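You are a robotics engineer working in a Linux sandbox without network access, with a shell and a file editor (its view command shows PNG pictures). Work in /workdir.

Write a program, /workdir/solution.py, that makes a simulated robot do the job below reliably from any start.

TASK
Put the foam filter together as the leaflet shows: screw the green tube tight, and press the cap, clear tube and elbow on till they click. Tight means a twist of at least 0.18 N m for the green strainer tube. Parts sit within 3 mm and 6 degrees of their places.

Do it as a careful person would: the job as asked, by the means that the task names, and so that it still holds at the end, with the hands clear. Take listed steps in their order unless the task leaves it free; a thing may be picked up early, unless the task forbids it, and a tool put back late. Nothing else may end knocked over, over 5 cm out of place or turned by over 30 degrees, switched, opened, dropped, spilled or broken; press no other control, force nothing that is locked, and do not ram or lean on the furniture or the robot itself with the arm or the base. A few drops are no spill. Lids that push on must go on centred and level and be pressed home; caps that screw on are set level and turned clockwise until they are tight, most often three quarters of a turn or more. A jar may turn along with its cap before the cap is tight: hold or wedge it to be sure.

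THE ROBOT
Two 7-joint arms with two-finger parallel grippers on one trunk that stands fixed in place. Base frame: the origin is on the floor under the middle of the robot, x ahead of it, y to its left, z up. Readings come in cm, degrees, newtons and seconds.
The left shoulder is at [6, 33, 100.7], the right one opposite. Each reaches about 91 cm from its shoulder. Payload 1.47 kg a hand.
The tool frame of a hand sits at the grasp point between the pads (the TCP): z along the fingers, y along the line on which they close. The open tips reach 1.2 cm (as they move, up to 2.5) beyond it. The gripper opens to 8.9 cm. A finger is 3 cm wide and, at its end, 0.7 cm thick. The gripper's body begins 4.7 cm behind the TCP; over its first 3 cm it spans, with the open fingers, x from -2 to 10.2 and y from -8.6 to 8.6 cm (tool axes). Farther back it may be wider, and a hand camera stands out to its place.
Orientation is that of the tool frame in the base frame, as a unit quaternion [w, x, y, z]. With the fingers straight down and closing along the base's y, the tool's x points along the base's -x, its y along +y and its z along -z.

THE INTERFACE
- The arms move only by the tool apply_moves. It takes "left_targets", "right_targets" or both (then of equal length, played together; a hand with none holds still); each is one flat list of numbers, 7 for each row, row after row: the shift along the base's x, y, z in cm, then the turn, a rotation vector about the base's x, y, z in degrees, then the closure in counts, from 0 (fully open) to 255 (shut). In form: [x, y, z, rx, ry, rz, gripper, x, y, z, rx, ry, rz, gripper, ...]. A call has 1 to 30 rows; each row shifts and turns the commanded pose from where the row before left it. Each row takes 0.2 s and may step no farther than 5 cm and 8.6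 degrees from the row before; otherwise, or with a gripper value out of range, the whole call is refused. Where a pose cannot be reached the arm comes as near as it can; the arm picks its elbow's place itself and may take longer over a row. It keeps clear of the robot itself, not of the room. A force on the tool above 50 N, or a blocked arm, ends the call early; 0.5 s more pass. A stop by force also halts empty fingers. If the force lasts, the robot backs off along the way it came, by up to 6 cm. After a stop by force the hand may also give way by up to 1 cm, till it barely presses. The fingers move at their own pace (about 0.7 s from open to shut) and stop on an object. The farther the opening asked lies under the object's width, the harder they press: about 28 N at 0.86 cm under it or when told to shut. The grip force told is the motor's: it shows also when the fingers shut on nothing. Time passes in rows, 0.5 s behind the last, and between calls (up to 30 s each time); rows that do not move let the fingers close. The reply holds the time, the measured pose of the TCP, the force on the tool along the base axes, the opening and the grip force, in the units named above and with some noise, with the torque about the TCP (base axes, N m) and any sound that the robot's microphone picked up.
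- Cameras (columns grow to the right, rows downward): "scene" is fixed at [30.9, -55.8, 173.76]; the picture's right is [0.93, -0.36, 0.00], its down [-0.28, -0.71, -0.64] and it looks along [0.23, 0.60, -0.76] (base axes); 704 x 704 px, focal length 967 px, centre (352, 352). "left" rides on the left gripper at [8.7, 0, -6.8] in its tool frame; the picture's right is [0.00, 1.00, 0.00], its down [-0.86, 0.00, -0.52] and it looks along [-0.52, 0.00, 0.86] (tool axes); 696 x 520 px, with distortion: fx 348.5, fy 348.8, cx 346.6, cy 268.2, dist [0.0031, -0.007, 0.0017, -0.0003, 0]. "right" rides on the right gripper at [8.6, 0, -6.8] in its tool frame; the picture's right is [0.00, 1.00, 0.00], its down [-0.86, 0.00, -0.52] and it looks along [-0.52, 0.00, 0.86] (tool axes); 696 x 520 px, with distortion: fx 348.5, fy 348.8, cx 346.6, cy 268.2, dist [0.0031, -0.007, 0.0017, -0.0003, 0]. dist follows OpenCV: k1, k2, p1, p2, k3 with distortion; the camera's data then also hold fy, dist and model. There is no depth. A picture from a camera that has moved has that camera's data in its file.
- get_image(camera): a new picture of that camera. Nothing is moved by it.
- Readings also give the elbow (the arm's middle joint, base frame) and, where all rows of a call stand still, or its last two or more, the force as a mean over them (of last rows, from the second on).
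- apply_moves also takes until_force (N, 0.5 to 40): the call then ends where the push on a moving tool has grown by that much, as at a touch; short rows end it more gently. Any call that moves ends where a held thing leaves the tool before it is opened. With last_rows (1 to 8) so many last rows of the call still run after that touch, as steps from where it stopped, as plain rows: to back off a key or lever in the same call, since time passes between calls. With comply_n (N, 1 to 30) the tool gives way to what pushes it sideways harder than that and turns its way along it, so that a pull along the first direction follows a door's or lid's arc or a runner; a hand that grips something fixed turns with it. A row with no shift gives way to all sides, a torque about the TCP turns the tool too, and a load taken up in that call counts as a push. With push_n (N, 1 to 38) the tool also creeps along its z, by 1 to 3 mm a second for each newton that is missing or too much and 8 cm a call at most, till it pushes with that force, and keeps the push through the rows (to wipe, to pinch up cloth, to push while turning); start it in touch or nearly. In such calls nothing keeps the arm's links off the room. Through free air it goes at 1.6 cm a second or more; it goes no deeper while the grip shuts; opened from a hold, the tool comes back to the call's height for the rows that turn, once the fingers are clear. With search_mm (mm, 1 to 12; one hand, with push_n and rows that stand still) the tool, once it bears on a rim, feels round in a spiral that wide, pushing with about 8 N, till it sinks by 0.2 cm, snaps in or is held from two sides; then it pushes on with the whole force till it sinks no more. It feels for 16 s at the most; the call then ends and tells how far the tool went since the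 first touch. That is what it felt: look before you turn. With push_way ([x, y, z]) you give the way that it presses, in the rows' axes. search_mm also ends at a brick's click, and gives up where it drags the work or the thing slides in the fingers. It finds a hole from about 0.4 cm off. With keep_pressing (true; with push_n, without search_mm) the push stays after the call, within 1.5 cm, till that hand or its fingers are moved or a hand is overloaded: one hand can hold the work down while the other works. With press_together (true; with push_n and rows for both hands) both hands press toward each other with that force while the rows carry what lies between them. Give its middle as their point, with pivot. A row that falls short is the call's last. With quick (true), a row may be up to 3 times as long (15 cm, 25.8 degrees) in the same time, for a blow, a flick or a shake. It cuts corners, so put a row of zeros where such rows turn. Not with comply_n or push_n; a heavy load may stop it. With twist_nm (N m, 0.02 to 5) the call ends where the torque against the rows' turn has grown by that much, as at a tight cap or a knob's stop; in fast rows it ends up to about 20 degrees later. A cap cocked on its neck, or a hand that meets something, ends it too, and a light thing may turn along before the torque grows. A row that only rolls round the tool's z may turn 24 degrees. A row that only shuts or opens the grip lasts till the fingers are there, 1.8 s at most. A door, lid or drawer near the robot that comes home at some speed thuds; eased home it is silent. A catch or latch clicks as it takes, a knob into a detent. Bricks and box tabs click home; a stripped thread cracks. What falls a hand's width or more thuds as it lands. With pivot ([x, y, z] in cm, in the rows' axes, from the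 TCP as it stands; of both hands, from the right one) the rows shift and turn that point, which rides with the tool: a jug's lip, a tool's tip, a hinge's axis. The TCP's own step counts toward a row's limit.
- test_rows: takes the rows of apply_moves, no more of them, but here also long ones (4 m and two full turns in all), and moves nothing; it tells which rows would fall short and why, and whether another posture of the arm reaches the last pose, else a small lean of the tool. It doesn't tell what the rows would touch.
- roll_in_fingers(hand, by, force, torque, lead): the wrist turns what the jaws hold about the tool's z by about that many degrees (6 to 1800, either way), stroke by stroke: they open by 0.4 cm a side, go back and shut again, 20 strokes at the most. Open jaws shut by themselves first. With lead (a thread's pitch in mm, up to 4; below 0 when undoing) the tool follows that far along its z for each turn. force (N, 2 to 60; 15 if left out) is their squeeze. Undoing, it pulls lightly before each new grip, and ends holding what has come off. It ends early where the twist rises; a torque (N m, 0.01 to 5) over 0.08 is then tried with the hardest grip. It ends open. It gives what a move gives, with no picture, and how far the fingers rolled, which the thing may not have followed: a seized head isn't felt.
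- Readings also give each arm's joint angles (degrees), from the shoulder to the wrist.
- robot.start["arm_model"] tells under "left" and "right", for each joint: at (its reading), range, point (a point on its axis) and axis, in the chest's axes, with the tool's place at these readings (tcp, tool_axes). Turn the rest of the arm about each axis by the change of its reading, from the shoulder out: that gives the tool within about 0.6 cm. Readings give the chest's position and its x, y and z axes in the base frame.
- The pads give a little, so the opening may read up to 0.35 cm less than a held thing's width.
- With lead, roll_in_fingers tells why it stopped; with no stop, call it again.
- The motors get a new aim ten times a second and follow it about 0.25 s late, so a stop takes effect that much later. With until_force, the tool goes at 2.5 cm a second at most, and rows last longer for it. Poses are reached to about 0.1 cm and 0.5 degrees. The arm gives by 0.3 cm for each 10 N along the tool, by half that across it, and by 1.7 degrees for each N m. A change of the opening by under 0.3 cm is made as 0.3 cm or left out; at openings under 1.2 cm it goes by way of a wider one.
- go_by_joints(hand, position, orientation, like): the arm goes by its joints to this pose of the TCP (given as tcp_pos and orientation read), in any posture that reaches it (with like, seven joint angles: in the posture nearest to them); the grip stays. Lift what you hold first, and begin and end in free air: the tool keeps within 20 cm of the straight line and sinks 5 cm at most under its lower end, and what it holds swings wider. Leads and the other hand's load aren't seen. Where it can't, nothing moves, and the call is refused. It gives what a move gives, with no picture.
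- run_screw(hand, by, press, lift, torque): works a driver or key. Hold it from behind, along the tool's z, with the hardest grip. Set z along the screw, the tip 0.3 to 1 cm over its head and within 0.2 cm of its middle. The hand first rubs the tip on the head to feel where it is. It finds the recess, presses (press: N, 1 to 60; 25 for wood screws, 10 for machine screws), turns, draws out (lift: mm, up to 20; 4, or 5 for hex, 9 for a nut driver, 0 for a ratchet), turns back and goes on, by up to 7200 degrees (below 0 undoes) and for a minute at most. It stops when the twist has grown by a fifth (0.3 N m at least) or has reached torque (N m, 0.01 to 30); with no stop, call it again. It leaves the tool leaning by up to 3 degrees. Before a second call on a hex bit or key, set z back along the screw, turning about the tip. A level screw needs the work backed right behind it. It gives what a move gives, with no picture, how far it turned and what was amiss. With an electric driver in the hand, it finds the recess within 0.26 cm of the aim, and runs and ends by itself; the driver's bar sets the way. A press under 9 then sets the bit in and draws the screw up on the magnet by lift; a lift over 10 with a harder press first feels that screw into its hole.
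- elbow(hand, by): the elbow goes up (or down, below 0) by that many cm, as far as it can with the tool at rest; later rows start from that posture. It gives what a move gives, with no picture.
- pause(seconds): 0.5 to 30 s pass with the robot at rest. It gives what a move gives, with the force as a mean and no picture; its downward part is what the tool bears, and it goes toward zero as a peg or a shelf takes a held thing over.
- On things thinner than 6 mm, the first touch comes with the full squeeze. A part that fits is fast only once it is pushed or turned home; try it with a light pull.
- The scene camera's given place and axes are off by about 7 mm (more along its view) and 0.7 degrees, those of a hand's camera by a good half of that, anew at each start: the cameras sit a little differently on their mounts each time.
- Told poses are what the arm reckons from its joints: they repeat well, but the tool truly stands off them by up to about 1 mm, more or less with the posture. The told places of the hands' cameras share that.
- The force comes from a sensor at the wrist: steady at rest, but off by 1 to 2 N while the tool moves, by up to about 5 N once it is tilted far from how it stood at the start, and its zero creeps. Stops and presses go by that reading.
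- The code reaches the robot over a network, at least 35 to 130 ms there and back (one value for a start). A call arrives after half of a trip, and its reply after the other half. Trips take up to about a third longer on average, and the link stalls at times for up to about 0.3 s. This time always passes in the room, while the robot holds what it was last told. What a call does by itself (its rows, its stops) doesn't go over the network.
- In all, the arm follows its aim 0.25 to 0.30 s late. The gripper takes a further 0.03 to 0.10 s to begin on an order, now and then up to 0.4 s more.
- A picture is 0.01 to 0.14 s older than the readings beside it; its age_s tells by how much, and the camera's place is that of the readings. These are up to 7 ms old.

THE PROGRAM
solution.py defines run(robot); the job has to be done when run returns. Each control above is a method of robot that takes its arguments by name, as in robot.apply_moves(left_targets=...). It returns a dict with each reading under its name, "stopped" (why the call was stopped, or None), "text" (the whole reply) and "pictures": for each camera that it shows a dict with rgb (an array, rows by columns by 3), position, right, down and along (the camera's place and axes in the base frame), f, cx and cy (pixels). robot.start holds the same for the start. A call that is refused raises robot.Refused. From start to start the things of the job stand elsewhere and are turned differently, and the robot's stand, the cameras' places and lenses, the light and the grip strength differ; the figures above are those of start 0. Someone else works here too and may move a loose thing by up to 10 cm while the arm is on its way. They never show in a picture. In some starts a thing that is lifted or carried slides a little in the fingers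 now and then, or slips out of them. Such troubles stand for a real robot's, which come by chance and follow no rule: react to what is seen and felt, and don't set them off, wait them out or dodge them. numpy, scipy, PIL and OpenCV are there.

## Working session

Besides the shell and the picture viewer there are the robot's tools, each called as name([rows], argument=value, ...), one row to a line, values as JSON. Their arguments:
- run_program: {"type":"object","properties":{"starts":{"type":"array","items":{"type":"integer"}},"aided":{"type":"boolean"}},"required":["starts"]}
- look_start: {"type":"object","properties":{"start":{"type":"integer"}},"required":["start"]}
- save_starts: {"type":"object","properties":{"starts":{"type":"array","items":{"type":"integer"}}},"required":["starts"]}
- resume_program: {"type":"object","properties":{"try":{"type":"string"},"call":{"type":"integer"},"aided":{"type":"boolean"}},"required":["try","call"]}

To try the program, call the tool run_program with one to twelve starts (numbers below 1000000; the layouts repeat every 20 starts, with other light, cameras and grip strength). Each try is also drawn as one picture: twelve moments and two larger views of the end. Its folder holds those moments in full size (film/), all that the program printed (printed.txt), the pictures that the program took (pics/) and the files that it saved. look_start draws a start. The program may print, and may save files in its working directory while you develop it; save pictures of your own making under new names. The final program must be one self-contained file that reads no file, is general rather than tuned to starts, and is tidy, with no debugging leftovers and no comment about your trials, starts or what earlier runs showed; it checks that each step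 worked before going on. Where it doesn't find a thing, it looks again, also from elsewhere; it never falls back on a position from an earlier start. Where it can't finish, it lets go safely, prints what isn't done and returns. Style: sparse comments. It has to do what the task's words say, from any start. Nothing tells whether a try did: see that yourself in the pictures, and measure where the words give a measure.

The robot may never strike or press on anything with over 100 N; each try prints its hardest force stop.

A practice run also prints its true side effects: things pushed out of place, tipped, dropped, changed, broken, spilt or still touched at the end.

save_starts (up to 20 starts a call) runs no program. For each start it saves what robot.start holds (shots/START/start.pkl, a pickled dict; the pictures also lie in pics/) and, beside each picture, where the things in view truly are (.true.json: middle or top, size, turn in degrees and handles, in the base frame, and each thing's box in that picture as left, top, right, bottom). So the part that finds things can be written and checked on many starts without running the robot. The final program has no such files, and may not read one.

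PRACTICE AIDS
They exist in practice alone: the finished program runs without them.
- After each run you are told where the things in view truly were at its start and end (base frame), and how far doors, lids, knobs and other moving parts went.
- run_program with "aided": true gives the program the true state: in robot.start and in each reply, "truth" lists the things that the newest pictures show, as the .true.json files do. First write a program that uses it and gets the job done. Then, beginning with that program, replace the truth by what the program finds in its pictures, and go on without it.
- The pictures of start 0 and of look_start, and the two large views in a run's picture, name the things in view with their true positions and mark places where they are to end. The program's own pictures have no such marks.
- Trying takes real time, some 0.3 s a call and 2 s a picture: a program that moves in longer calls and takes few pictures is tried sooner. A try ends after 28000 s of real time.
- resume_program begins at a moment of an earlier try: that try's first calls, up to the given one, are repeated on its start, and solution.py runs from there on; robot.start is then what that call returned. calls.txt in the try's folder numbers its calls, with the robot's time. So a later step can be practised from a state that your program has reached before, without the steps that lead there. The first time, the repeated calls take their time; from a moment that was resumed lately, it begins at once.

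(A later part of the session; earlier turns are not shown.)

run_program(starts=[1,2,9,11,14,16], aided=true)

```text
start 1: the program ran to its end; ended at 39 s after 25 calls; force stops 0; side effects: none; picture: runs/010_start1/film.png
truly, at the start (base frame, cm): weighted filter foot middle [59.8, 5.7, 77.9], turned 152.0 degrees; ceramic bead cartridge middle [59.3, 35.9, 76.7], turned -76.0 degrees; coarse black foam ring middle [51.7, 23.3, 76.5], turned -76.0 degrees; medium blue foam ring middle [49.2, 33.4, 76.3], turned -76.0 degrees; fine yellow foam ring middle [61.8, 25.8, 76.2], turned -76.0 degrees; blue air stone middle [51.1, -19.4, 76.9], turned -88.0 degrees; green strainer tube middle [56.4, -13.7, 79.1], turned -88.0 degrees; black filter cap middle [44.9, -14.2, 76.6], turned -88.0 degrees; clear lift tube middle [56.8, -25.2, 78.4], turned -88.0 degrees; black outlet elbow middle [46.0, -25.6, 77.2], turned 2.0 degrees; fittings tray middle [50.6, -19.5, 75.7], turned -88.0 degrees; foam tray middle [55.5, 29.6, 75.6], turned -76.0 degrees
truly, at the end (base frame, cm): weighted filter foot middle [59.8, 5.7, 77.9], turned 152.0 degrees; ceramic bead cartridge middle [59.3, 35.9, 76.7], turned -76.0 degrees; coarse black foam ring middle [51.7, 23.3, 76.5], turned -76.0 degrees; blue air stone middle [51.1, -19.4, 76.9], turned -88.0 degrees; green strainer tube middle [56.4, -13.7, 79.1], turned -88.0 degrees; black filter cap middle [44.9, -14.2, 76.6], turned -88.0 degrees; clear lift tube middle [56.8, -25.2, 78.4], turned -88.0 degrees; black outlet elbow middle [46.0, -25.6, 77.2], turned 2.0 degrees; foam tray middle [55.5, 29.6, 75.6], turned -76.0 degrees; fittings tray middle [50.6, -19.5, 75.7], turned -88.0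 degrees; foam filter leaflet middle [81.0, 15.5, 88.3], turned -90.0 degrees; on/off key middle [70.3, -33.7, 77.7], slid to -0.0 (shut 0.0, open 0.2); tare key middle [69.4, -36.5, 77.7], slid to -0.0 (shut 0.0, open 0.2); digital scale middle [77.1, -33.5, 76.9], turned -109.0 degrees; twisted tape scrap middle [66.5, 51.8, 75.3], turned -112.0 degrees; polythene bag middle [90.4, -16.4, 78.2]
truly, parts that move: tape roll turns from 0 (shut) to 360 (open) degrees: 0 at the start, 0 to 0 on the way, 0 at the end; tare key slides from 0 (shut) to 2 (open) mm: -0 at the start, -0 to -0 on the way, -0 at the end; on/off key slides from 0 (shut) to 2 (open) mm: -0 at the start, -0 to -0 on the way, -0 at the end
ready [51.37, 29.97, 107.02] [19.6, -25.2, -13.2, 133.5, -11.6, 44.8, 12.7] [-0.99, 36.8, 129.4]
3.8
ready [51.35, -29.99, 107.0] [20.3, -25.2, -13.6, 133.4, -12.8, 44.9, 13.6] [-0.89, -36.91, 129.39]
7.5
cal [-0.04  0.09 -0.03] [0.12 0.2  0.17] [56.92, 30.76, 93.57] [14.0, 3.5, -8.9, 120.9, -10.2, 47.2, 47.9] [13.0, 32.11, 129.61]
cal [-0.   -0.13  0.06] [-0.15 -0.33 -0.04] [49.42, 33.4, 90.72] [46.0, -21.3, -54.4, 150.8, 36.6, 22.0, -85.9] [3.6, 41.59, 129.1]
foot [0.04 0.05 0.06] [ 0.06  0.24 -0.02] [53.5, 8.97, 91.42] [145.1, -18.0, -102.7, 138.0, 68.1, -24.5, -68.6] [17.31, 34.59, 128.2]
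cal [ 0.02  0.02 -0.01] [0.03 0.04 0.08] [52.7, -20.38, 94.99] [20.3, -2.4, -2.2, 125.3, -10.8, 48.5, 48.1] [9.9, -31.79, 130.2]
cal [-0.04 -0.07 -0.06] [0.38 0.14 0.23] [45.86, -24.47, 92.0] [54.4, -32.0, -53.7, 156.2, 16.1, 22.2, -70.1] [1.92, -45.9, 127.19]
foot [0.05 0.03 0.01] [-0.23  0.09 -0.25] [54.08, 1.58, 91.37] [175.4, -25.8, -122.2, 120.3, 82.2, -25.8, -87.2] [21.58, -29.82, 125.9]
  TEXT right hand out of reach, approached as far as the arm can: row 9 (row 9: joint 7 at its end (1 is at the shoulder); short by 0.0 cm and 3.0 degrees)
  TEXT right hand out of reach, approached as far as the arm can: row 6 (row 6: joint 1, 6, 7 at its end (1 is at the shoulder); short by 0.1 cm and 7.0 degrees)

start 2: the program ran to its end; ended at 29 s after 18 calls; force stops 0; side effects: none; picture: runs/010_start2/film.png
truly, at the start (base frame, cm): weighted filter foot middle [76.5, -0.4, 77.9], turned -106.0 degrees; ceramic bead cartridge middle [75.6, 32.6, 76.7], turned -87.0 degrees; coarse black foam ring middle [65.7, 21.7, 76.5], turned -87.0 degrees; medium blue foam ring middle [65.2, 32.1, 76.3], turned -87.0 degrees; fine yellow foam ring middle [76.1, 22.2, 76.2], turned -87.0 degrees; blue air stone middle [67.2, -25.1, 76.9], turned -91.0 degrees; green strainer tube middle [72.8, -19.7, 79.1], turned -91.0 degrees; black filter cap middle [61.3, -19.5, 76.6], turned -91.0 degrees; clear lift tube middle [72.6, -31.2, 78.4], turned -91.0 degrees; black outlet elbow middle [61.8, -31.0, 77.2], turned -1.0 degrees
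truly, at the end (base frame, cm): weighted filter foot middle [76.5, -0.4, 77.9], turned -106.0 degrees; ceramic bead cartridge middle [75.6, 32.6, 76.7], turned -87.0 degrees; coarse black foam ring middle [65.7, 21.7, 76.5], turned -87.0 degrees; medium blue foam ring middle [65.2, 32.1, 76.3], turned -87.0 degrees; fine yellow foam ring middle [76.1, 22.2, 76.2], turned -87.0 degrees; blue air stone middle [67.2, -25.1, 76.9], turned -91.0 degrees; green strainer tube middle [72.8, -19.7, 79.1], turned -91.0 degrees; black filter cap middle [61.3, -19.5, 76.6], turned -91.0 degrees; clear lift tube middle [72.6, -31.2, 78.4], turned -91.0 degrees; black outlet elbow middle [61.8, -31.0, 77.2], turned -1.0 degrees; fittings tray middle [66.7, -25.1, 75.7], turned -91.0 degrees; foam tray middle [70.7, 27.2, 75.6], turned -87.0 degrees; tare key middle [84.4, -36.5, 77.7], slid to -0.0 (shut 0.0, open 0.2); on/off key middle [85.3, -33.7, 77.7], slid to -0.0 (shut 0.0, open 0.2); twisted tape scrap middle [81.5, 51.8, 75.3], turned -112.0 degrees
truly, parts that move: tare key slides from 0 (shut) to 2 (open) mm: -0 at the start, -0 to -0 on the way, -0 at the end; on/off key slides from 0 (shut) to 2 (open) mm: -0 at the start, -0 to -0 on the way, -0 at the end
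ready [51.33, 29.96, 106.98] [20.1, -25.3, -13.5, 133.6, -12.2, 44.7, 13.0] [-1.0, 36.91, 129.39]
3.2
ready [51.3, -29.99, 107.04] [20.2, -25.4, -13.6, 133.6, -12.4, 44.7, 13.0] [-1.0, -36.91, 129.4]
6.4
cal [-0.04  0.01  0.01] [ 0.26 -0.2   0.08] [72.1, 28.19, 93.61] [16.0, 33.1, -12.7, 80.0, -1.3, 58.2, 41.3] [25.81, 28.51, 122.4]
cal [ 0.   -0.07  0.04] [ 0.3  -0.13  0.16] [64.66, 31.1, 90.7] [-26.3, 15.4, 23.7, 118.9, 48.3, 29.7, -89.0] [18.11, 36.6, 127.7]
foot [ 0.01 -0.03 -0.08] [-0.25  0.08 -0.27] [70.08, 2.62, 91.28] [34.0, 30.8, -5.5, 105.1, 33.8, -0.8, -29.0] [22.4, 22.51, 123.2]
cal [ 0.04 -0.02  0.06] [ 0.09 -0.01 -0.2 ] [68.68, -26.35, 95.06] [17.6, 25.5, -11.3, 89.1, -3.4, 56.7, 42.5] [22.8, -28.81, 124.89]
cal [ 0.06 -0.02  0.05] [ 0.14 -0.35 -0.41] [61.33, -29.52, 92.11] [-12.9, 7.7, 10.2, 124.7, 54.9, 33.6, -93.4] [14.99, -34.1, 129.0]
foot [-0.04 -0.09 -0.07] [-0.1   0.42  0.56] [70.0, -3.48, 91.29] [36.0, 30.3, -7.9, 105.3, 39.7, 0.3, -34.1] [22.01, -22.21, 123.4]

start 9: the program ran to its end; ended at 31 s after 18 calls; force stops 0; side effects: none; picture: runs/010_start9/film.png
truly, at the start (base frame, cm): weighted filter foot middle [57.3, -8.2, 77.9], turned -162.0 degrees; ceramic bead cartridge middle [59.2, 23.4, 76.7], turned -75.0 degrees; coarse black foam ring middle [51.8, 10.7, 76.5], turned -75.0 degrees; medium blue foam ring middle [49.1, 20.8, 76.3], turned -75.0 degrees; fine yellow foam ring middle [61.8, 13.3, 76.2], turned -75.0 degrees; blue air stone middle [51.7, -34.5, 76.9], turned -93.0 degrees; green strainer tube middle [57.5, -29.3, 79.1], turned -93.0 degrees; black filter cap middle [46.0, -28.8, 76.6], turned -93.0 degrees; clear lift tube middle [56.9, -40.8, 78.4], turned -93.0 degrees; black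 outlet elbow middle [46.2, -40.3, 77.2], turned -3.0 degrees; fittings tray middle [51.2, -34.5, 75.7], turned -93.0 degrees; foam tray middle [55.5, 17.0, 75.6], turned -75.0 degrees; on/off key middle [70.3, -43.7, 77.7], slid to -0.0 (shut 0.0, open 0.2); tare key middle [69.4, -46.5, 77.7], slid to -0.0 (shut 0.0, open 0.2); foam filter leaflet middle [81.0, 5.5, 88.3], turned -90.0 degrees; digital scale middle [77.1, -43.5, 76.9], turned -109.0 degrees
truly, at the end (base frame, cm): weighted filter foot middle [57.3, -8.2, 77.9], turned -162.0 degrees; ceramic bead cartridge middle [59.2, 23.4, 76.7], turned -75.0 degrees; coarse black foam ring middle [51.8, 10.7, 76.5], turned -75.0 degrees; medium blue foam ring middle [49.1, 20.8, 76.3], turned -75.0 degrees; fine yellow foam ring middle [61.8, 13.3, 76.2], turned -75.0 degrees; blue air stone middle [51.7, -34.5, 76.9], turned -93.0 degrees; green strainer tube middle [57.5, -29.3, 79.1], turned -93.0 degrees; black filter cap middle [46.0, -28.8, 76.6], turned -93.0 degrees; clear lift tube middle [56.9, -40.8, 78.4], turned -93.0 degrees; black outlet elbow middle [46.2, -40.3, 77.2], turned -3.0 degrees; fittings tray middle [51.2, -34.5, 75.7], turned -93.0 degrees; foam tray middle [55.5, 17.0, 75.6], turned -75.0 degrees; on/off key middle [70.3, -43.7, 77.7], slid to -0.0 (shut 0.0, open 0.2); tare key middle [69.4, -46.5, 77.7], slid to -0.0 (shut 0.0, open 0.2); right near flap middle [82.0, 43.6, 95.0], turned to 0.1 degrees (shut 90.0, open 0.0); box near wall middle [81.9, 50.8, 95.0], turned to -0.0 degrees (shut 0.0, open 90.0)
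truly, parts that move: on/off key slides from 0 (shut) to 2 (open) mm: -0 at the start, -0 to -0 on the way, -0 at the end; tare key slides from 0 (shut) to 2 (open) mm: -0 at the start, -0 to -0 on the way, -0 at the end; tape roll turns from 0 (shut) to 360 (open) degrees: 0 at the start, 0 to 0 on the way, 0 at the end; right near flap turns from 90 (shut) to 0 (open) degrees: 0.1 at the start, 0.1 to 0.1 on the way, 0.1 at the end; box near wall turns from 0 (shut) to 90 (open) degrees: -0 at the start, -0 to -0 on the way, -0 at the end
ready [51.34, 30.02, 107.0] [20.0, -25.3, -13.5, 133.6, -12.2, 44.7, 13.2] [-0.99, 36.9, 129.4]
4.1
ready [51.29, -29.98, 106.96] [20.6, -25.5, -13.9, 133.9, -12.9, 44.4, 13.6] [-1.11, -37.0, 129.31]
7.7
cal [-0.02 -0.04 -0.03] [-0.01  0.07 -0.1 ] [57.13, 17.69, 93.57] [22.0, 7.7, -2.8, 115.7, -10.2, 48.0, 47.5] [14.47, 29.79, 128.99]
cal [ 0.01 -0.01  0.09] [-0.26 -0.18 -0.14] [50.47, 21.83, 90.75] [28.3, -7.8, -21.9, 143.7, 58.2, 31.5, -99.8] [7.71, 34.3, 130.4]
foot [-0.03  0.09  0.  ] [-0.02  0.3   0.29] [51.72, -3.66, 91.36] [54.1, 14.7, -5.5, 119.7, 103.0, -6.3, -94.5] [13.7, 23.2, 127.69]
cal [-0.09 -0.09 -0.03] [0.08 0.04 0.18] [52.9, -36.11, 94.97] [11.0, -5.0, -11.6, 128.0, -11.7, 48.4, 48.6] [8.69, -33.5, 130.29]
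cal [0.14 0.03 0.06] [ 0.07 -0.22 -0.09] [45.31, -38.24, 92.12] [37.9, -40.0, -60.5, 158.3, -4.4, 22.5, -56.3] [-4.49, -46.98, 124.8]
foot [-0.02 -0.   -0.03] [ 0.06  0.25 -0.1 ] [50.88, -11.3, 91.33] [77.0, -2.9, -47.5, 153.8, 14.3, -17.1, -12.4] [10.21, -31.92, 130.11]

start 11: the program ran to its end; ended at 33 s after 18 calls; force stops 0; side effects: none; picture: runs/010_start11/film.png
truly, at the start (base frame, cm): weighted filter foot middle [62.2, 21.2, 77.9], turned 82.0 degrees; ceramic bead cartridge middle [60.7, 47.8, 76.7], turned -90.0 degrees; coarse black foam ring middle [50.2, 37.5, 76.5], turned -90.0 degrees; medium blue foam ring middle [50.3, 47.9, 76.3], turned -90.0 degrees; fine yellow foam ring middle [60.6, 37.4, 76.2], turned -90.0 degrees; blue air stone middle [55.8, -13.0, 76.9], turned -88.0 degrees; green strainer tube middle [61.2, -7.4, 79.1], turned -88.0 degrees; black filter cap middle [49.7, -7.7, 76.6], turned -88.0 degrees; clear lift tube middle [61.5, -18.9, 78.4], turned -88.0 degrees; black outlet elbow middle [50.7, -19.1, 77.2], turned 2.0 degrees; fittings tray middle [55.3, -13.0, 75.7], turned -88.0 degrees; foam tray middle [55.5, 42.7, 75.6], turned -90.0 degrees; foam filter leaflet middle [84.1, 26.8, 88.3], turned -91.0 degrees; tape strip middle [82.8, 53.3, 80.1], turned -79.0 degrees; twisted tape scrap middle [71.5, 61.8, 75.3], turned -112.0 degrees; on/off key middle [75.3, -23.7, 77.7], slid to -0.0 (shut 0.0, open 0.2)
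truly, at the end (base frame, cm): weighted filter foot middle [62.2, 21.2, 77.9], turned 82.0 degrees; ceramic bead cartridge middle [60.7, 47.8, 76.7], turned -90.0 degrees; coarse black foam ring middle [50.2, 37.5, 76.5], turned -90.0 degrees; medium blue foam ring middle [50.3, 47.9, 76.3], turned -90.0 degrees; fine yellow foam ring middle [60.6, 37.4, 76.2], turned -90.0 degrees; blue air stone middle [55.8, -13.0, 76.9], turned -88.0 degrees; green strainer tube middle [61.2, -7.4, 79.1], turned -88.0 degrees; black filter cap middle [49.7, -7.7, 76.6], turned -88.0 degrees; clear lift tube middle [61.5, -18.9, 78.4], turned -88.0 degrees; black outlet elbow middle [50.7, -19.1, 77.2], turned 2.0 degrees; foam tray middle [55.5, 42.7, 75.6], turned -90.0 degrees; fittings tray middle [55.3, -13.0, 75.7], turned -88.0 degrees; tare key middle [74.4, -26.5, 77.7], slid to -0.0 (shut 0.0, open 0.2); on/off key middle [75.3, -23.7, 77.7], slid to -0.0 (shut 0.0, open 0.2); foam filter leaflet middle [84.1, 26.8, 88.3], turned -91.0 degrees; digital scale middle [82.1, -23.5, 76.9], turned -109.0 degrees
truly, parts that move: on/off key slides from 0 (shut) to 2 (open) mm: -0 at the start, -0 to -0 on the way, -0 at the end; tare key slides from 0 (shut) to 2 (open) mm: -0 at the start, -0 to -0 on the way, -0 at the end
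ready [51.3, 29.94, 106.98] [21.6, -25.6, -14.8, 133.8, -13.3, 44.5, 13.9] [-0.98, 37.2, 129.3]
4.2
ready [51.33, -30.06, 106.99] [20.7, -25.2, -14.1, 133.4, -12.8, 45.0, 13.5] [-0.91, -36.97, 129.42]
8.1
cal [ 0.01  0.1  -0.01] [ 0.09  0.34 -0.04] [56.6, 44.16, 93.59] [9.0, 5.4, -19.2, 118.9, -8.4, 47.6, 46.2] [13.81, 33.5, 129.39]
cal [ 0.03 -0.01 -0.02] [-0.35  0.1  -0.21] [48.53, 45.38, 90.64] [35.8, -20.5, -59.8, 148.7, 35.4, 22.8, -85.5] [2.4, 41.19, 129.11]
foot [-0.02 -0.06  0.06] [ 0.15 -0.16  0.37] [55.22, 22.6, 91.42] [112.2, -10.7, -87.1, 147.9, 53.3, -21.7, -49.4] [12.81, 35.82, 129.49]
cal [-0.01  0.03 -0.07] [ 0.17 -0.25 -0.12] [57.48, -13.82, 94.93] [24.9, 9.5, -2.0, 111.2, -9.8, 50.4, 47.2] [15.21, -28.9, 128.71]
cal [0.11 0.01 0.13] [ 0.08 -0.13  0.05] [51.19, -18.25, 92.19] [26.0, -6.3, -15.5, 140.2, 56.3, 33.3, -96.5] [8.2, -33.49, 130.39]
foot [-0.11 -0.07 -0.08] [-0.38  0.01 -0.15] [56.97, 16.19, 91.28] [63.6, 32.4, -16.8, 102.5, 52.8, 2.9, -42.7] [16.18, -15.81, 122.69]

start 14: the program ran to its end; ended at 30 s after 18 calls; force stops 0; side effects: none; picture: runs/010_start14/film.png
truly, at the start (base frame, cm): weighted filter foot middle [50.4, -4.2, 77.9], turned 125.0 degrees; ceramic bead cartridge middle [51.0, 25.5, 76.7], turned -87.0 degrees; coarse black foam ring middle [41.2, 14.5, 76.5], turned -87.0 degrees; medium blue foam ring middle [40.7, 24.9, 76.3], turned -87.0 degrees; fine yellow foam ring middle [51.6, 15.1, 76.2], turned -87.0 degrees; blue air stone middle [46.5, -30.4, 76.9], turned -91.0 degrees; green strainer tube middle [52.1, -25.0, 79.1], turned -91.0 degrees; black filter cap middle [40.6, -24.8, 76.6], turned -91.0 degrees; clear lift tube middle [51.9, -36.5, 78.4], turned -91.0 degrees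; black outlet elbow middle [41.1, -36.3, 77.2], turned -1.0 degrees; fittings tray middle [46.0, -30.4, 75.7], turned -91.0 degrees; foam tray middle [46.1, 20.0, 75.6], turned -87.0 degrees; on/off key middle [65.3, -43.7, 77.7], slid to -0.0 (shut 0.0, open 0.2); tare key middle [64.4, -46.5, 77.7], slid to -0.0 (shut 0.0, open 0.2); foam filter leaflet middle [73.9, 6.7, 88.3], turned -90.0 degrees; digital scale middle [72.1, -43.5, 76.9], turned -109.0 degrees
truly, at the end (base frame, cm): weighted filter foot middle [50.4, -4.2, 77.9], turned 125.0 degrees; ceramic bead cartridge middle [51.0, 25.5, 76.7], turned -87.0 degrees; coarse black foam ring middle [41.2, 14.5, 76.5], turned -87.0 degrees; medium blue foam ring middle [40.7, 24.9, 76.3], turned -87.0 degrees; fine yellow foam ring middle [51.6, 15.1, 76.2], turned -87.0 degrees; blue air stone middle [46.5, -30.4, 76.9], turned -91.0 degrees; green strainer tube middle [52.1, -25.0, 79.1], turned -91.0 degrees; black filter cap middle [40.6, -24.8, 76.6], turned -91.0 degrees; clear lift tube middle [51.9, -36.5, 78.4], turned -91.0 degrees; black outlet elbow middle [41.1, -36.3, 77.2], turned -1.0 degrees; fittings tray middle [46.0, -30.4, 75.7], turned -91.0 degrees; foam tray middle [46.1, 20.0, 75.6], turned -87.0 degrees; on/off key middle [65.3, -43.7, 77.7], slid to -0.0 (shut 0.0, open 0.2); right near flap middle [77.0, 43.6, 95.0], turned to 0.1 degrees (shut 90.0, open 0.0); tare key middle [64.4, -46.5, 77.7], slid to -0.0 (shut 0.0, open 0.2); box near wall middle [76.9, 50.8, 95.0], turned to -0.0 degrees (shut 0.0, open 90.0)
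truly, parts that move: on/off key slides from 0 (shut) to 2 (open) mm: -0 at the start, -0 to -0 on the way, -0 at the end; tare key slides from 0 (shut) to 2 (open) mm: -0 at the start, -0 to -0 on the way, -0 at the end; right near flap turns from 90 (shut) to 0 (open) degrees: 0.1 at the start, 0.1 to 0.1 on the way, 0.1 at the end; box near wall turns from 0 (shut) to 90 (open) degrees: -0 at the start, -0 to -0 on the way, -0 at the end; right lower flap turns from 90 (shut) to 0 (open) degrees: 0 at the start, 0 to 0 on the way, 0 at the end
ready [51.38, 29.99, 106.96] [20.0, -25.2, -13.4, 133.6, -12.2, 44.6, 13.2] [-0.99, 36.81, 129.41]
4.0
ready [51.41, -30.01, 106.98] [20.3, -25.2, -13.6, 133.5, -12.8, 44.7, 13.6] [-0.93, -36.9, 129.41]
8.2
cal [-0.09  0.01 -0.02] [-0.09 -0.07 -0.14] [47.71, 20.69, 93.58] [19.0, -10.6, 0.5, 136.5, -11.1, 45.4, 48.7] [5.8, 32.99, 130.51]
cal [ 0.03 -0.05  0.01] [-0.13 -0.16  0.4 ] [41.15, 24.75, 90.67] [49.4, -44.1, -56.3, 165.7, -6.3, 22.0, -56.6] [-2.61, 49.69, 123.79]
foot [-0.02  0.03  0.04] [ 0.46 -0.06  0.04] [44.93, 0.4, 91.4] [103.0, -1.2, -60.5, 152.1, 9.6, -16.5, -8.5] [10.01, 30.01, 130.01]
cal [-0.09  0.04  0.03] [ 0.1  -0.01 -0.01] [47.79, -31.69, 95.03] [11.7, -15.0, -6.3, 138.0, -12.7, 48.7, 49.9] [3.61, -34.1, 130.4]
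cal [ 0.03 -0.03 -0.04] [ 0.16 -0.25  0.12] [40.34, -34.56, 92.02] [31.9, -53.1, -58.1, 166.3, -18.8, 29.4, -48.6] [-10.1, -48.31, 120.51]
foot [-0.01 -0.02  0.02] [ 0.03  0.39 -0.2 ] [44.42, -8.09, 91.38] [44.2, -9.4, -8.6, 161.9, 9.4, -17.5, -7.8] [6.82, -33.3, 130.49]

start 16: the program ran to its end; ended at 30 s after 18 calls; force stops 0; side effects: none; picture: runs/010_start16/film.png
truly, at the start (base frame, cm): weighted filter foot middle [52.5, 4.6, 77.9], turned 136.0 degrees; ceramic bead cartridge middle [52.6, 31.3, 76.7], turned -97.0 degrees; coarse black foam ring middle [40.9, 22.3, 76.5], turned -97.0 degrees; medium blue foam ring middle [42.2, 32.6, 76.3], turned -97.0 degrees; fine yellow foam ring middle [51.3, 20.9, 76.2], turned -97.0 degrees; blue air stone middle [46.8, -23.5, 76.9], turned -88.0 degrees; green strainer tube middle [52.1, -17.9, 79.1], turned -88.0 degrees; black filter cap middle [40.6, -18.2, 76.6], turned -88.0 degrees; clear lift tube middle [52.5, -29.4, 78.4], turned -88.0 degrees; black outlet elbow middle [41.7, -29.7, 77.2], turned 2.0 degrees; fittings tray middle [46.3, -23.5, 75.7], turned -88.0 degrees; foam tray middle [46.8, 26.8, 75.6], turned -97.0 degrees; foam filter leaflet middle [76.0, 15.5, 88.3], turned -90.0 degrees; tare key middle [64.4, -36.5, 77.7], slid to -0.0 (shut 0.0, open 0.2); digital scale middle [72.1, -33.5, 76.9], turned -109.0 degrees; tape strip middle [72.8, 43.3, 80.1], turned -79.0 degrees
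truly, at the end (base frame, cm): weighted filter foot middle [52.5, 4.6, 77.9], turned 136.0 degrees; ceramic bead cartridge middle [52.6, 31.3, 76.7], turned -97.0 degrees; coarse black foam ring middle [40.9, 22.3, 76.5], turned -97.0 degrees; medium blue foam ring middle [42.2, 32.6, 76.3], turned -97.0 degrees; fine yellow foam ring middle [51.3, 20.9, 76.2], turned -97.0 degrees; blue air stone middle [46.8, -23.5, 76.9], turned -88.0 degrees; green strainer tube middle [52.1, -17.9, 79.1], turned -88.0 degrees; black filter cap middle [40.6, -18.2, 76.6], turned -88.0 degrees; clear lift tube middle [52.5, -29.4, 78.4], turned -88.0 degrees; black outlet elbow middle [41.7, -29.7, 77.2], turned 2.0 degrees; foam tray middle [46.8, 26.8, 75.6], turned -97.0 degrees; fittings tray middle [46.3, -23.5, 75.7], turned -88.0 degrees; tare key middle [64.4, -36.5, 77.7], slid to -0.0 (shut 0.0, open 0.2); on/off key middle [65.3, -33.7, 77.7], slid to -0.0 (shut 0.0, open 0.2); tape strip middle [72.8, 43.3, 80.1], turned -79.0 degrees; digital scale middle [72.1, -33.5, 76.9], turned -109.0 degrees
truly, parts that move: tare key slides from 0 (shut) to 2 (open) mm: -0 at the start, -0 to -0 on the way, -0 at the end; right near flap turns from 90 (shut) to 0 (open) degrees: 0.1 at the start, 0.1 to 0.1 on the way, 0.1 at the end; on/off key slides from 0 (shut) to 2 (open) mm: -0 at the start, -0 to -0 on the way, -0 at the end
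ready [51.35, 30.02, 106.98] [19.5, -25.3, -13.1, 133.7, -11.8, 44.4, 12.6] [-1.0, 36.8, 129.43]
4.1
ready [51.34, -30.03, 107.02] [22.6, -25.6, -15.7, 133.6, -14.0, 44.8, 14.3] [-1.01, -37.42, 129.3]
7.9
cal [ 0.01 -0.01  0.05] [0.11 0.34 0.11] [48.31, 27.71, 93.65] [13.5, -12.0, -3.0, 137.5, -12.0, 46.4, 49.6] [5.1, 33.49, 130.5]
cal [-0.04  0.    0.  ] [-0.27 -0.06  0.01] [40.97, 31.03, 90.66] [38.9, -48.1, -58.6, 166.6, -13.4, 24.6, -53.0] [-6.69, 48.99, 122.31]
foot [ 0.07 -0.1   0.02] [-0.03  0.3  -0.16] [46.5, 8.21, 91.38] [59.0, -6.7, -23.5, 158.4, 15.4, -17.7, -13.5] [8.5, 32.89, 130.42]
cal [ 0.02  0.07 -0.03] [-0.11  0.09 -0.31] [48.35, -24.56, 94.97] [19.3, -12.1, -4.5, 135.4, -12.1, 48.4, 49.8] [5.2, -33.71, 130.39]
cal [0.   0.01 0.09] [-0.01  0.19  0.29] [41.3, -28.3, 92.15] [42.6, -47.8, -55.1, 164.6, -10.4, 27.1, -53.0] [-5.57, -49.5, 122.6]
foot [ 0.06 -0.09  0.01] [0.11 0.13 0.06] [47.03, 0.04, 91.37] [165.5, -5.4, -120.2, 147.2, 27.1, -16.9, -24.8] [12.3, -30.0, 129.61]
```

```bash
cd /workdir; ls -ld --time-style=full-iso runs/01*
```

```text
drwxr-xr-x 4 agent agent 4096 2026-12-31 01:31:16.236198628 +0000 runs/010_start1
drwxr-xr-x 4 agent agent 4096 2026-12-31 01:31:09.716198389 +0000 runs/010_start11
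drwxr-xr-x 4 agent agent 4096 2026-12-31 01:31:07.604198312 +0000 runs/010_start14
drwxr-xr-x 4 agent agent 4096 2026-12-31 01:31:21.004198802 +0000 runs/010_start16
drwxr-xr-x 4 agent agent 4096 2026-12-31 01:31:18.644198716 +0000 runs/010_start2
drwxr-xr-x 4 agent agent 4096 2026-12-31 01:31:06.172198260 +0000 runs/010_start9
```

```bash
cd /workdir && ls && ls dev runs && cat dev/base.py && nproc && free -g
```

```text
dev
pics
runs
shots
solution.py
start0
dev:
base.py
dims.py
mont.py
vis0.py

runs:
002_start0
003_start13
004_start13
005_start13
006_start13
007_start13
008_start13
009_start13
010_start1
010_start11
010_start14
010_start16
010_start2
010_start9
import numpy as np, cv2, pickle, time
from scipy.spatial.transform import Rotation as Rot

def rotv(v):
    return Rot.from_rotvec(np.radians(np.asarray(v, float))).as_matrix()

def vec(R):
    return np.degrees(Rot.from_matrix(R).as_rotvec())

def ori(az, tilt):
    a, t = np.radians([az, tilt])
    z = np.array([np.sin(t) * np.cos(a), np.sin(t) * np.sin(a), -np.cos(t)])
    x = np.array([np.cos(t) * np.cos(a), np.cos(t) * np.sin(a), np.sin(t)])
    return np.column_stack([x, np.cross(z, x), z])

def quat2R(q):
    return Rot.from_quat([q[1], q[2], q[3], q[0]]).as_matrix()
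def R2quat(R):
    q = Rot.from_matrix(R).as_quat(); return [float(q[3]), float(q[0]), float(q[1]), float(q[2])]
SH = {'left': np.array([6, 33, 100.7]), 'right': np.array([6, -33, 100.7])}
def counts(gap): return float(np.clip(255 * (1 - gap / 8.9), 0, 255))
SHORT={'weighted filter foot':'foot','ceramic bead cartridge':'cart','coarse black foam ring':'blk','medium blue foam ring':'blu','fine yellow foam ring':'yel','blue air stone':'stone','green strainer tube':'green','black filter cap':'cap','clear lift tube':'clear','black outlet elbow':'elb'}

class Bot:
    def __init__(s, robot):
        s.r = robot
        s.last = robot.start
        s.g = {h: (0 if robot.start[h + '_finger_gap'] > 8.5 else counts(robot.start[h + '_finger_gap'] - (0.6 if robot.start[h + '_finger_force'] > 3 else 0))) for h in ('left', 'right')}
        s.n = 0
        s.T = {}
        s.note(robot.start)
    def note(s, o):
        for t in o.get('truth', []):
            if t['name'] in SHORT: s.T[SHORT[t['name']]] = t
    def tp(s, k): return np.array(s.T[k]['centre'], float)
    def pos(s, h): return np.array(s.last[h + '_tcp_pos'], float)
    def rot(s, h): return quat2R(s.last[h + '_orientation'])
    def rows(s, h, rows, **kw):
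        for i in range(0, len(rows), 30):
            s.last = s.r.apply_moves(**{h + '_targets': [float(x) for r in rows[i:i + 30] for x in r]}, **kw)
            if s.last['stopped']:
                print('  STOP', s.last['stopped']); break
        s.remarks()
        return s.last
    def remarks(s):
        for l in s.last['text'].split('\n'):
            if not l.startswith(('left_', 'right_', 'clock', 'chest')) and 'joints allow' not in l: print('  TEXT', l)
    def go(s, h, p=None, R=None, g=None, step=4.0, ang=8.0, still=1, **kw):
        p0, R0 = s.pos(h), s.rot(h)
        d = np.zeros(3) if p is None else np.asarray(p, float) - p0
        w = np.zeros(3) if R is None else vec(R @ R0.T)
        if g is not None: s.g[h] = g
        n = max(1, int(np.ceil(max(np.linalg.norm(d) / step, np.linalg.norm(w) / ang))))
        return s.rows(h, [[*(d / n), *(w / n), s.g[h]]] * n + [[0] * 6 + [s.g[h]]] * still, **kw)
    def by(s, h, d, n=1, w=(0, 0, 0), still=0, **kw):
        return s.rows(h, [[*(np.array(d) / n), *(np.array(w) / n), s.g[h]]] * n + [[0] * 6 + [s.g[h]]] * still, **kw)
    def grip(s, h, g, still=2):
        s.g[h] = g
        return s.by(h, [0, 0, 0], still=still)
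    def show(s, h, tag=''):
        o = s.last
        print(tag, 't', o['clock'], 'p', o[h + '_tcp_pos'], 'F', o.get(h + '_mean force', o[h + '_contact_force']), 'M', o[h + '_moment'], 'gap', o[h + '_finger_gap'], o[h + '_finger_force'])
    def joints(s, h, tag=''):
        o = s.last
        print(tag, o[h + '_tcp_pos'], o[h + '_joint angles'], o[h + '_elbow'])
    def snap(s, c, tag=''):
        o = s.r.get_image(camera=c)
        s.n += 1
        s.note(o)
        o['state'] = {k: v for k, v in s.last.items() if k not in ('pictures', 'truth', 'text', 'arm_model')}
        pickle.dump(o, open(f'snap_{s.n:03d}_{c}_{tag}.pkl', 'wb'))
        return o
    def azim(s, h, p):
        return np.degrees(np.arctan2(p[1] - SH[h][1], p[0] - SH[h][0]))
    def ready(s, h):
        p = [52, 33 if h == 'left' else -33, 100]
        s.last = s.r.go_by_joints(hand=h, position=p, orientation=R2quat(ori(0, 30)), like=[0, -10, 0, 110, 0, 60, 0])
        s.remarks(); s.joints(h, 'ready')
    def look(s, h, target, dist, az, tilt, tag):
        R = ori(az, tilt)
        along = R @ np.array([-0.52, 0, 0.86])
        p = target - dist * along - R @ np.array([8.7, 0, -6.8])
        s.go(h, p, R, still=2)
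        s.joints(h, f'{tag} {np.round(s.pos(h) - p, 2)} {np.round(vec(s.rot(h) @ R.T), 2)}')
        return s.snap(h, tag)

def tip(gap): return np.sqrt(30.25-(gap/2-0.9)**2)-3.0
def hold_offset(R, width, zc, u=0.):
    """TCP minus the part's bottom centre."""
    fwd = np.cross(R[:, 1], [0, 0, -1.]); fwd = -fwd if fwd @ R[:, 0] < 0 else fwd
    return np.array([0, 0, zc]) - u * fwd - R @ np.array([-1.5, 0, tip(width)])
def base_of(b, k):
    t = b.T[k]; y = np.radians(t['yaw']); e = 0.7 * (k == 'elb'); return np.array([t['centre'][0] - e * np.cos(y), t['centre'][1] - e * np.sin(y), t['foot_top_z'][0]])
def tell(b, *ks):
    for k in ks: t = b.T[k]; print('    ', k, t['centre'], t['foot_top_z'], 'yaw', t['yaw'], 'tilt', t['tilt'])
def pick(b, h, k, width, zc, squeeze, tilt=40, az=None, u=0., lift=8):
    p = base_of(b, k); a = b.azim(h, p) if az is None else az; R = ori(a, tilt)
    g = p + hold_offset(R, width, zc, u)
    b.go(h, [*b.pos(h)[:2], max(b.pos(h)[2], 90)])
    b.go(h, [g[0], g[1], max(90, b.pos(h)[2])], R, g=counts(min(8.8, width + 2)))
    b.go(h, g + [0, 0, 4], R); b.snap(h, k + '_pre')
    p = base_of(b, k); g = p + hold_offset(R, width, zc, u)
    b.go(h, g, R, step=1.5); b.go(h, g, R); b.show(h, 'at')
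    b.grip(h, counts(max(0, width - squeeze)), 3); b.show(h, 'grip')
    b.by(h, [0, 0, lift], 4, still=3); b.show(h, 'lifted')
    b.snap(h, k + '_held'); tell(b, k)
def over(b, h, k, width, zc, z, tilt=40, az=None, u=0., high=92):
    f = base_of(b, 'foot'); a = b.azim(h, f) if az is None else az; R = ori(a, tilt)
    g = f + [0, 0, z] + hold_offset(R, width, zc, u)
    high = max(high, g[2] + 1)
    b.go(h, [*b.pos(h)[:2], high]); b.go(h, [g[0], g[1], high], R)
    b.go(h, g, R, step=2); b.go(h, g, R, still=3); b.snap(h, k + '_over'); tell(b, k, 'foot'); b.show(h, 'over'); b.joints(h)
def sink(b, h, n, d=0.2, lim=10):
    for i in range(n):
        o = b.by(h, [0, 0, -d], still=3); b.show(h, 'sink')
        if o[h + '_mean force'][2] > lim: break

def give(R, F):
    """Aim offset that makes the hand push with F."""
    return R @ (np.array([0.015, 0.015, 0.03]) * (R.T @ np.asarray(F, float)))
class Aim:
    def __init__(s, b, h): s.b, s.h = b, h; s.sync()
    def sync(s): s.p, s.R = s.b.pos(s.h), s.b.rot(s.h)
    def path(s, poses, still=2, **kw):
        rows = []
        for p, R, g in poses:
            rows.append([*(p - s.p), *vec(R @ s.R.T), g]); s.p, s.R = np.array(p), R; s.b.g[s.h] = g
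        rows += [[0] * 6 + [g]] * still
        o = s.b.rows(s.h, rows, **kw)
        if 'now the measured' in o['text'] or 'out of reach' in o['text']: s.sync()
        return o
def twist(b, h, axis, n=1):
    v = []
    for i in range(n):
        if i: b.last = b.r.pause(seconds=0.5)
        o = b.last; F = np.array(o.get(h + '_mean force', o[h + '_contact_force'])); M = np.array(o[h + '_moment']); r = np.array([*(b.pos(h)[:2] - axis[:2]), 0]) / 100
        v.append(round(float(M[2] + np.cross(r, F)[2]), 3))
    return v

def press(b, h, k, top=38, extra=0):
    A = Aim(b, h); R = A.R; p0 = A.p.copy()
    fw = b.pos(h) - SH[h]; slope = -fw[2] / np.hypot(*fw[:2]) + 0.05; fw[2] = 0; fw /= np.linalg.norm(fw)
    b.by(h, [0, 0, 0], still=3); F0 = np.array(b.last[h + '_mean force']) * [1, 1, 0] * 0
    heard = None
    for i in range(16):
        F = np.array(b.last[h + '_mean force']) - F0
        dz = 0.3 if F[2] < 2 else 0.6
        d = np.array([0, 0, -dz]) + np.array([F[0], F[1], 0]) * (abs(F[:2]).max() > 1) / 30 - slope * dz * fw * (F[2] > 2)
        o = A.path([(A.p + d, R, b.g[h])], still=3); b.show(h, f'press {A.p.round(2)}')
        if 'snap' in o['text'] and heard is None: heard = i
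        if (heard is not None and i >= heard + extra) or o[h + '_mean force'][2] > top: break
    b.joints(h); b.snap(h, 'pressed'); tell(b, k)
    p1 = A.p.copy(); p2 = b.pos(h) + [0, 0, 0.2]
    A.path([(p1 + (p2 - p1) * t, R, b.g[h]) for t in (.25, .5, .75, 1)], still=2); b.show(h, 'eased')
def corner_to(b, h, gap, xy, z, R):
    return np.array([*xy[:2], z]) - R @ np.array([-1.5, 0, tip(gap)])
2
               total        used        free      shared  buff/cache   available
Mem:               3           0           3           0           0           3
Swap:              0           0           0
```

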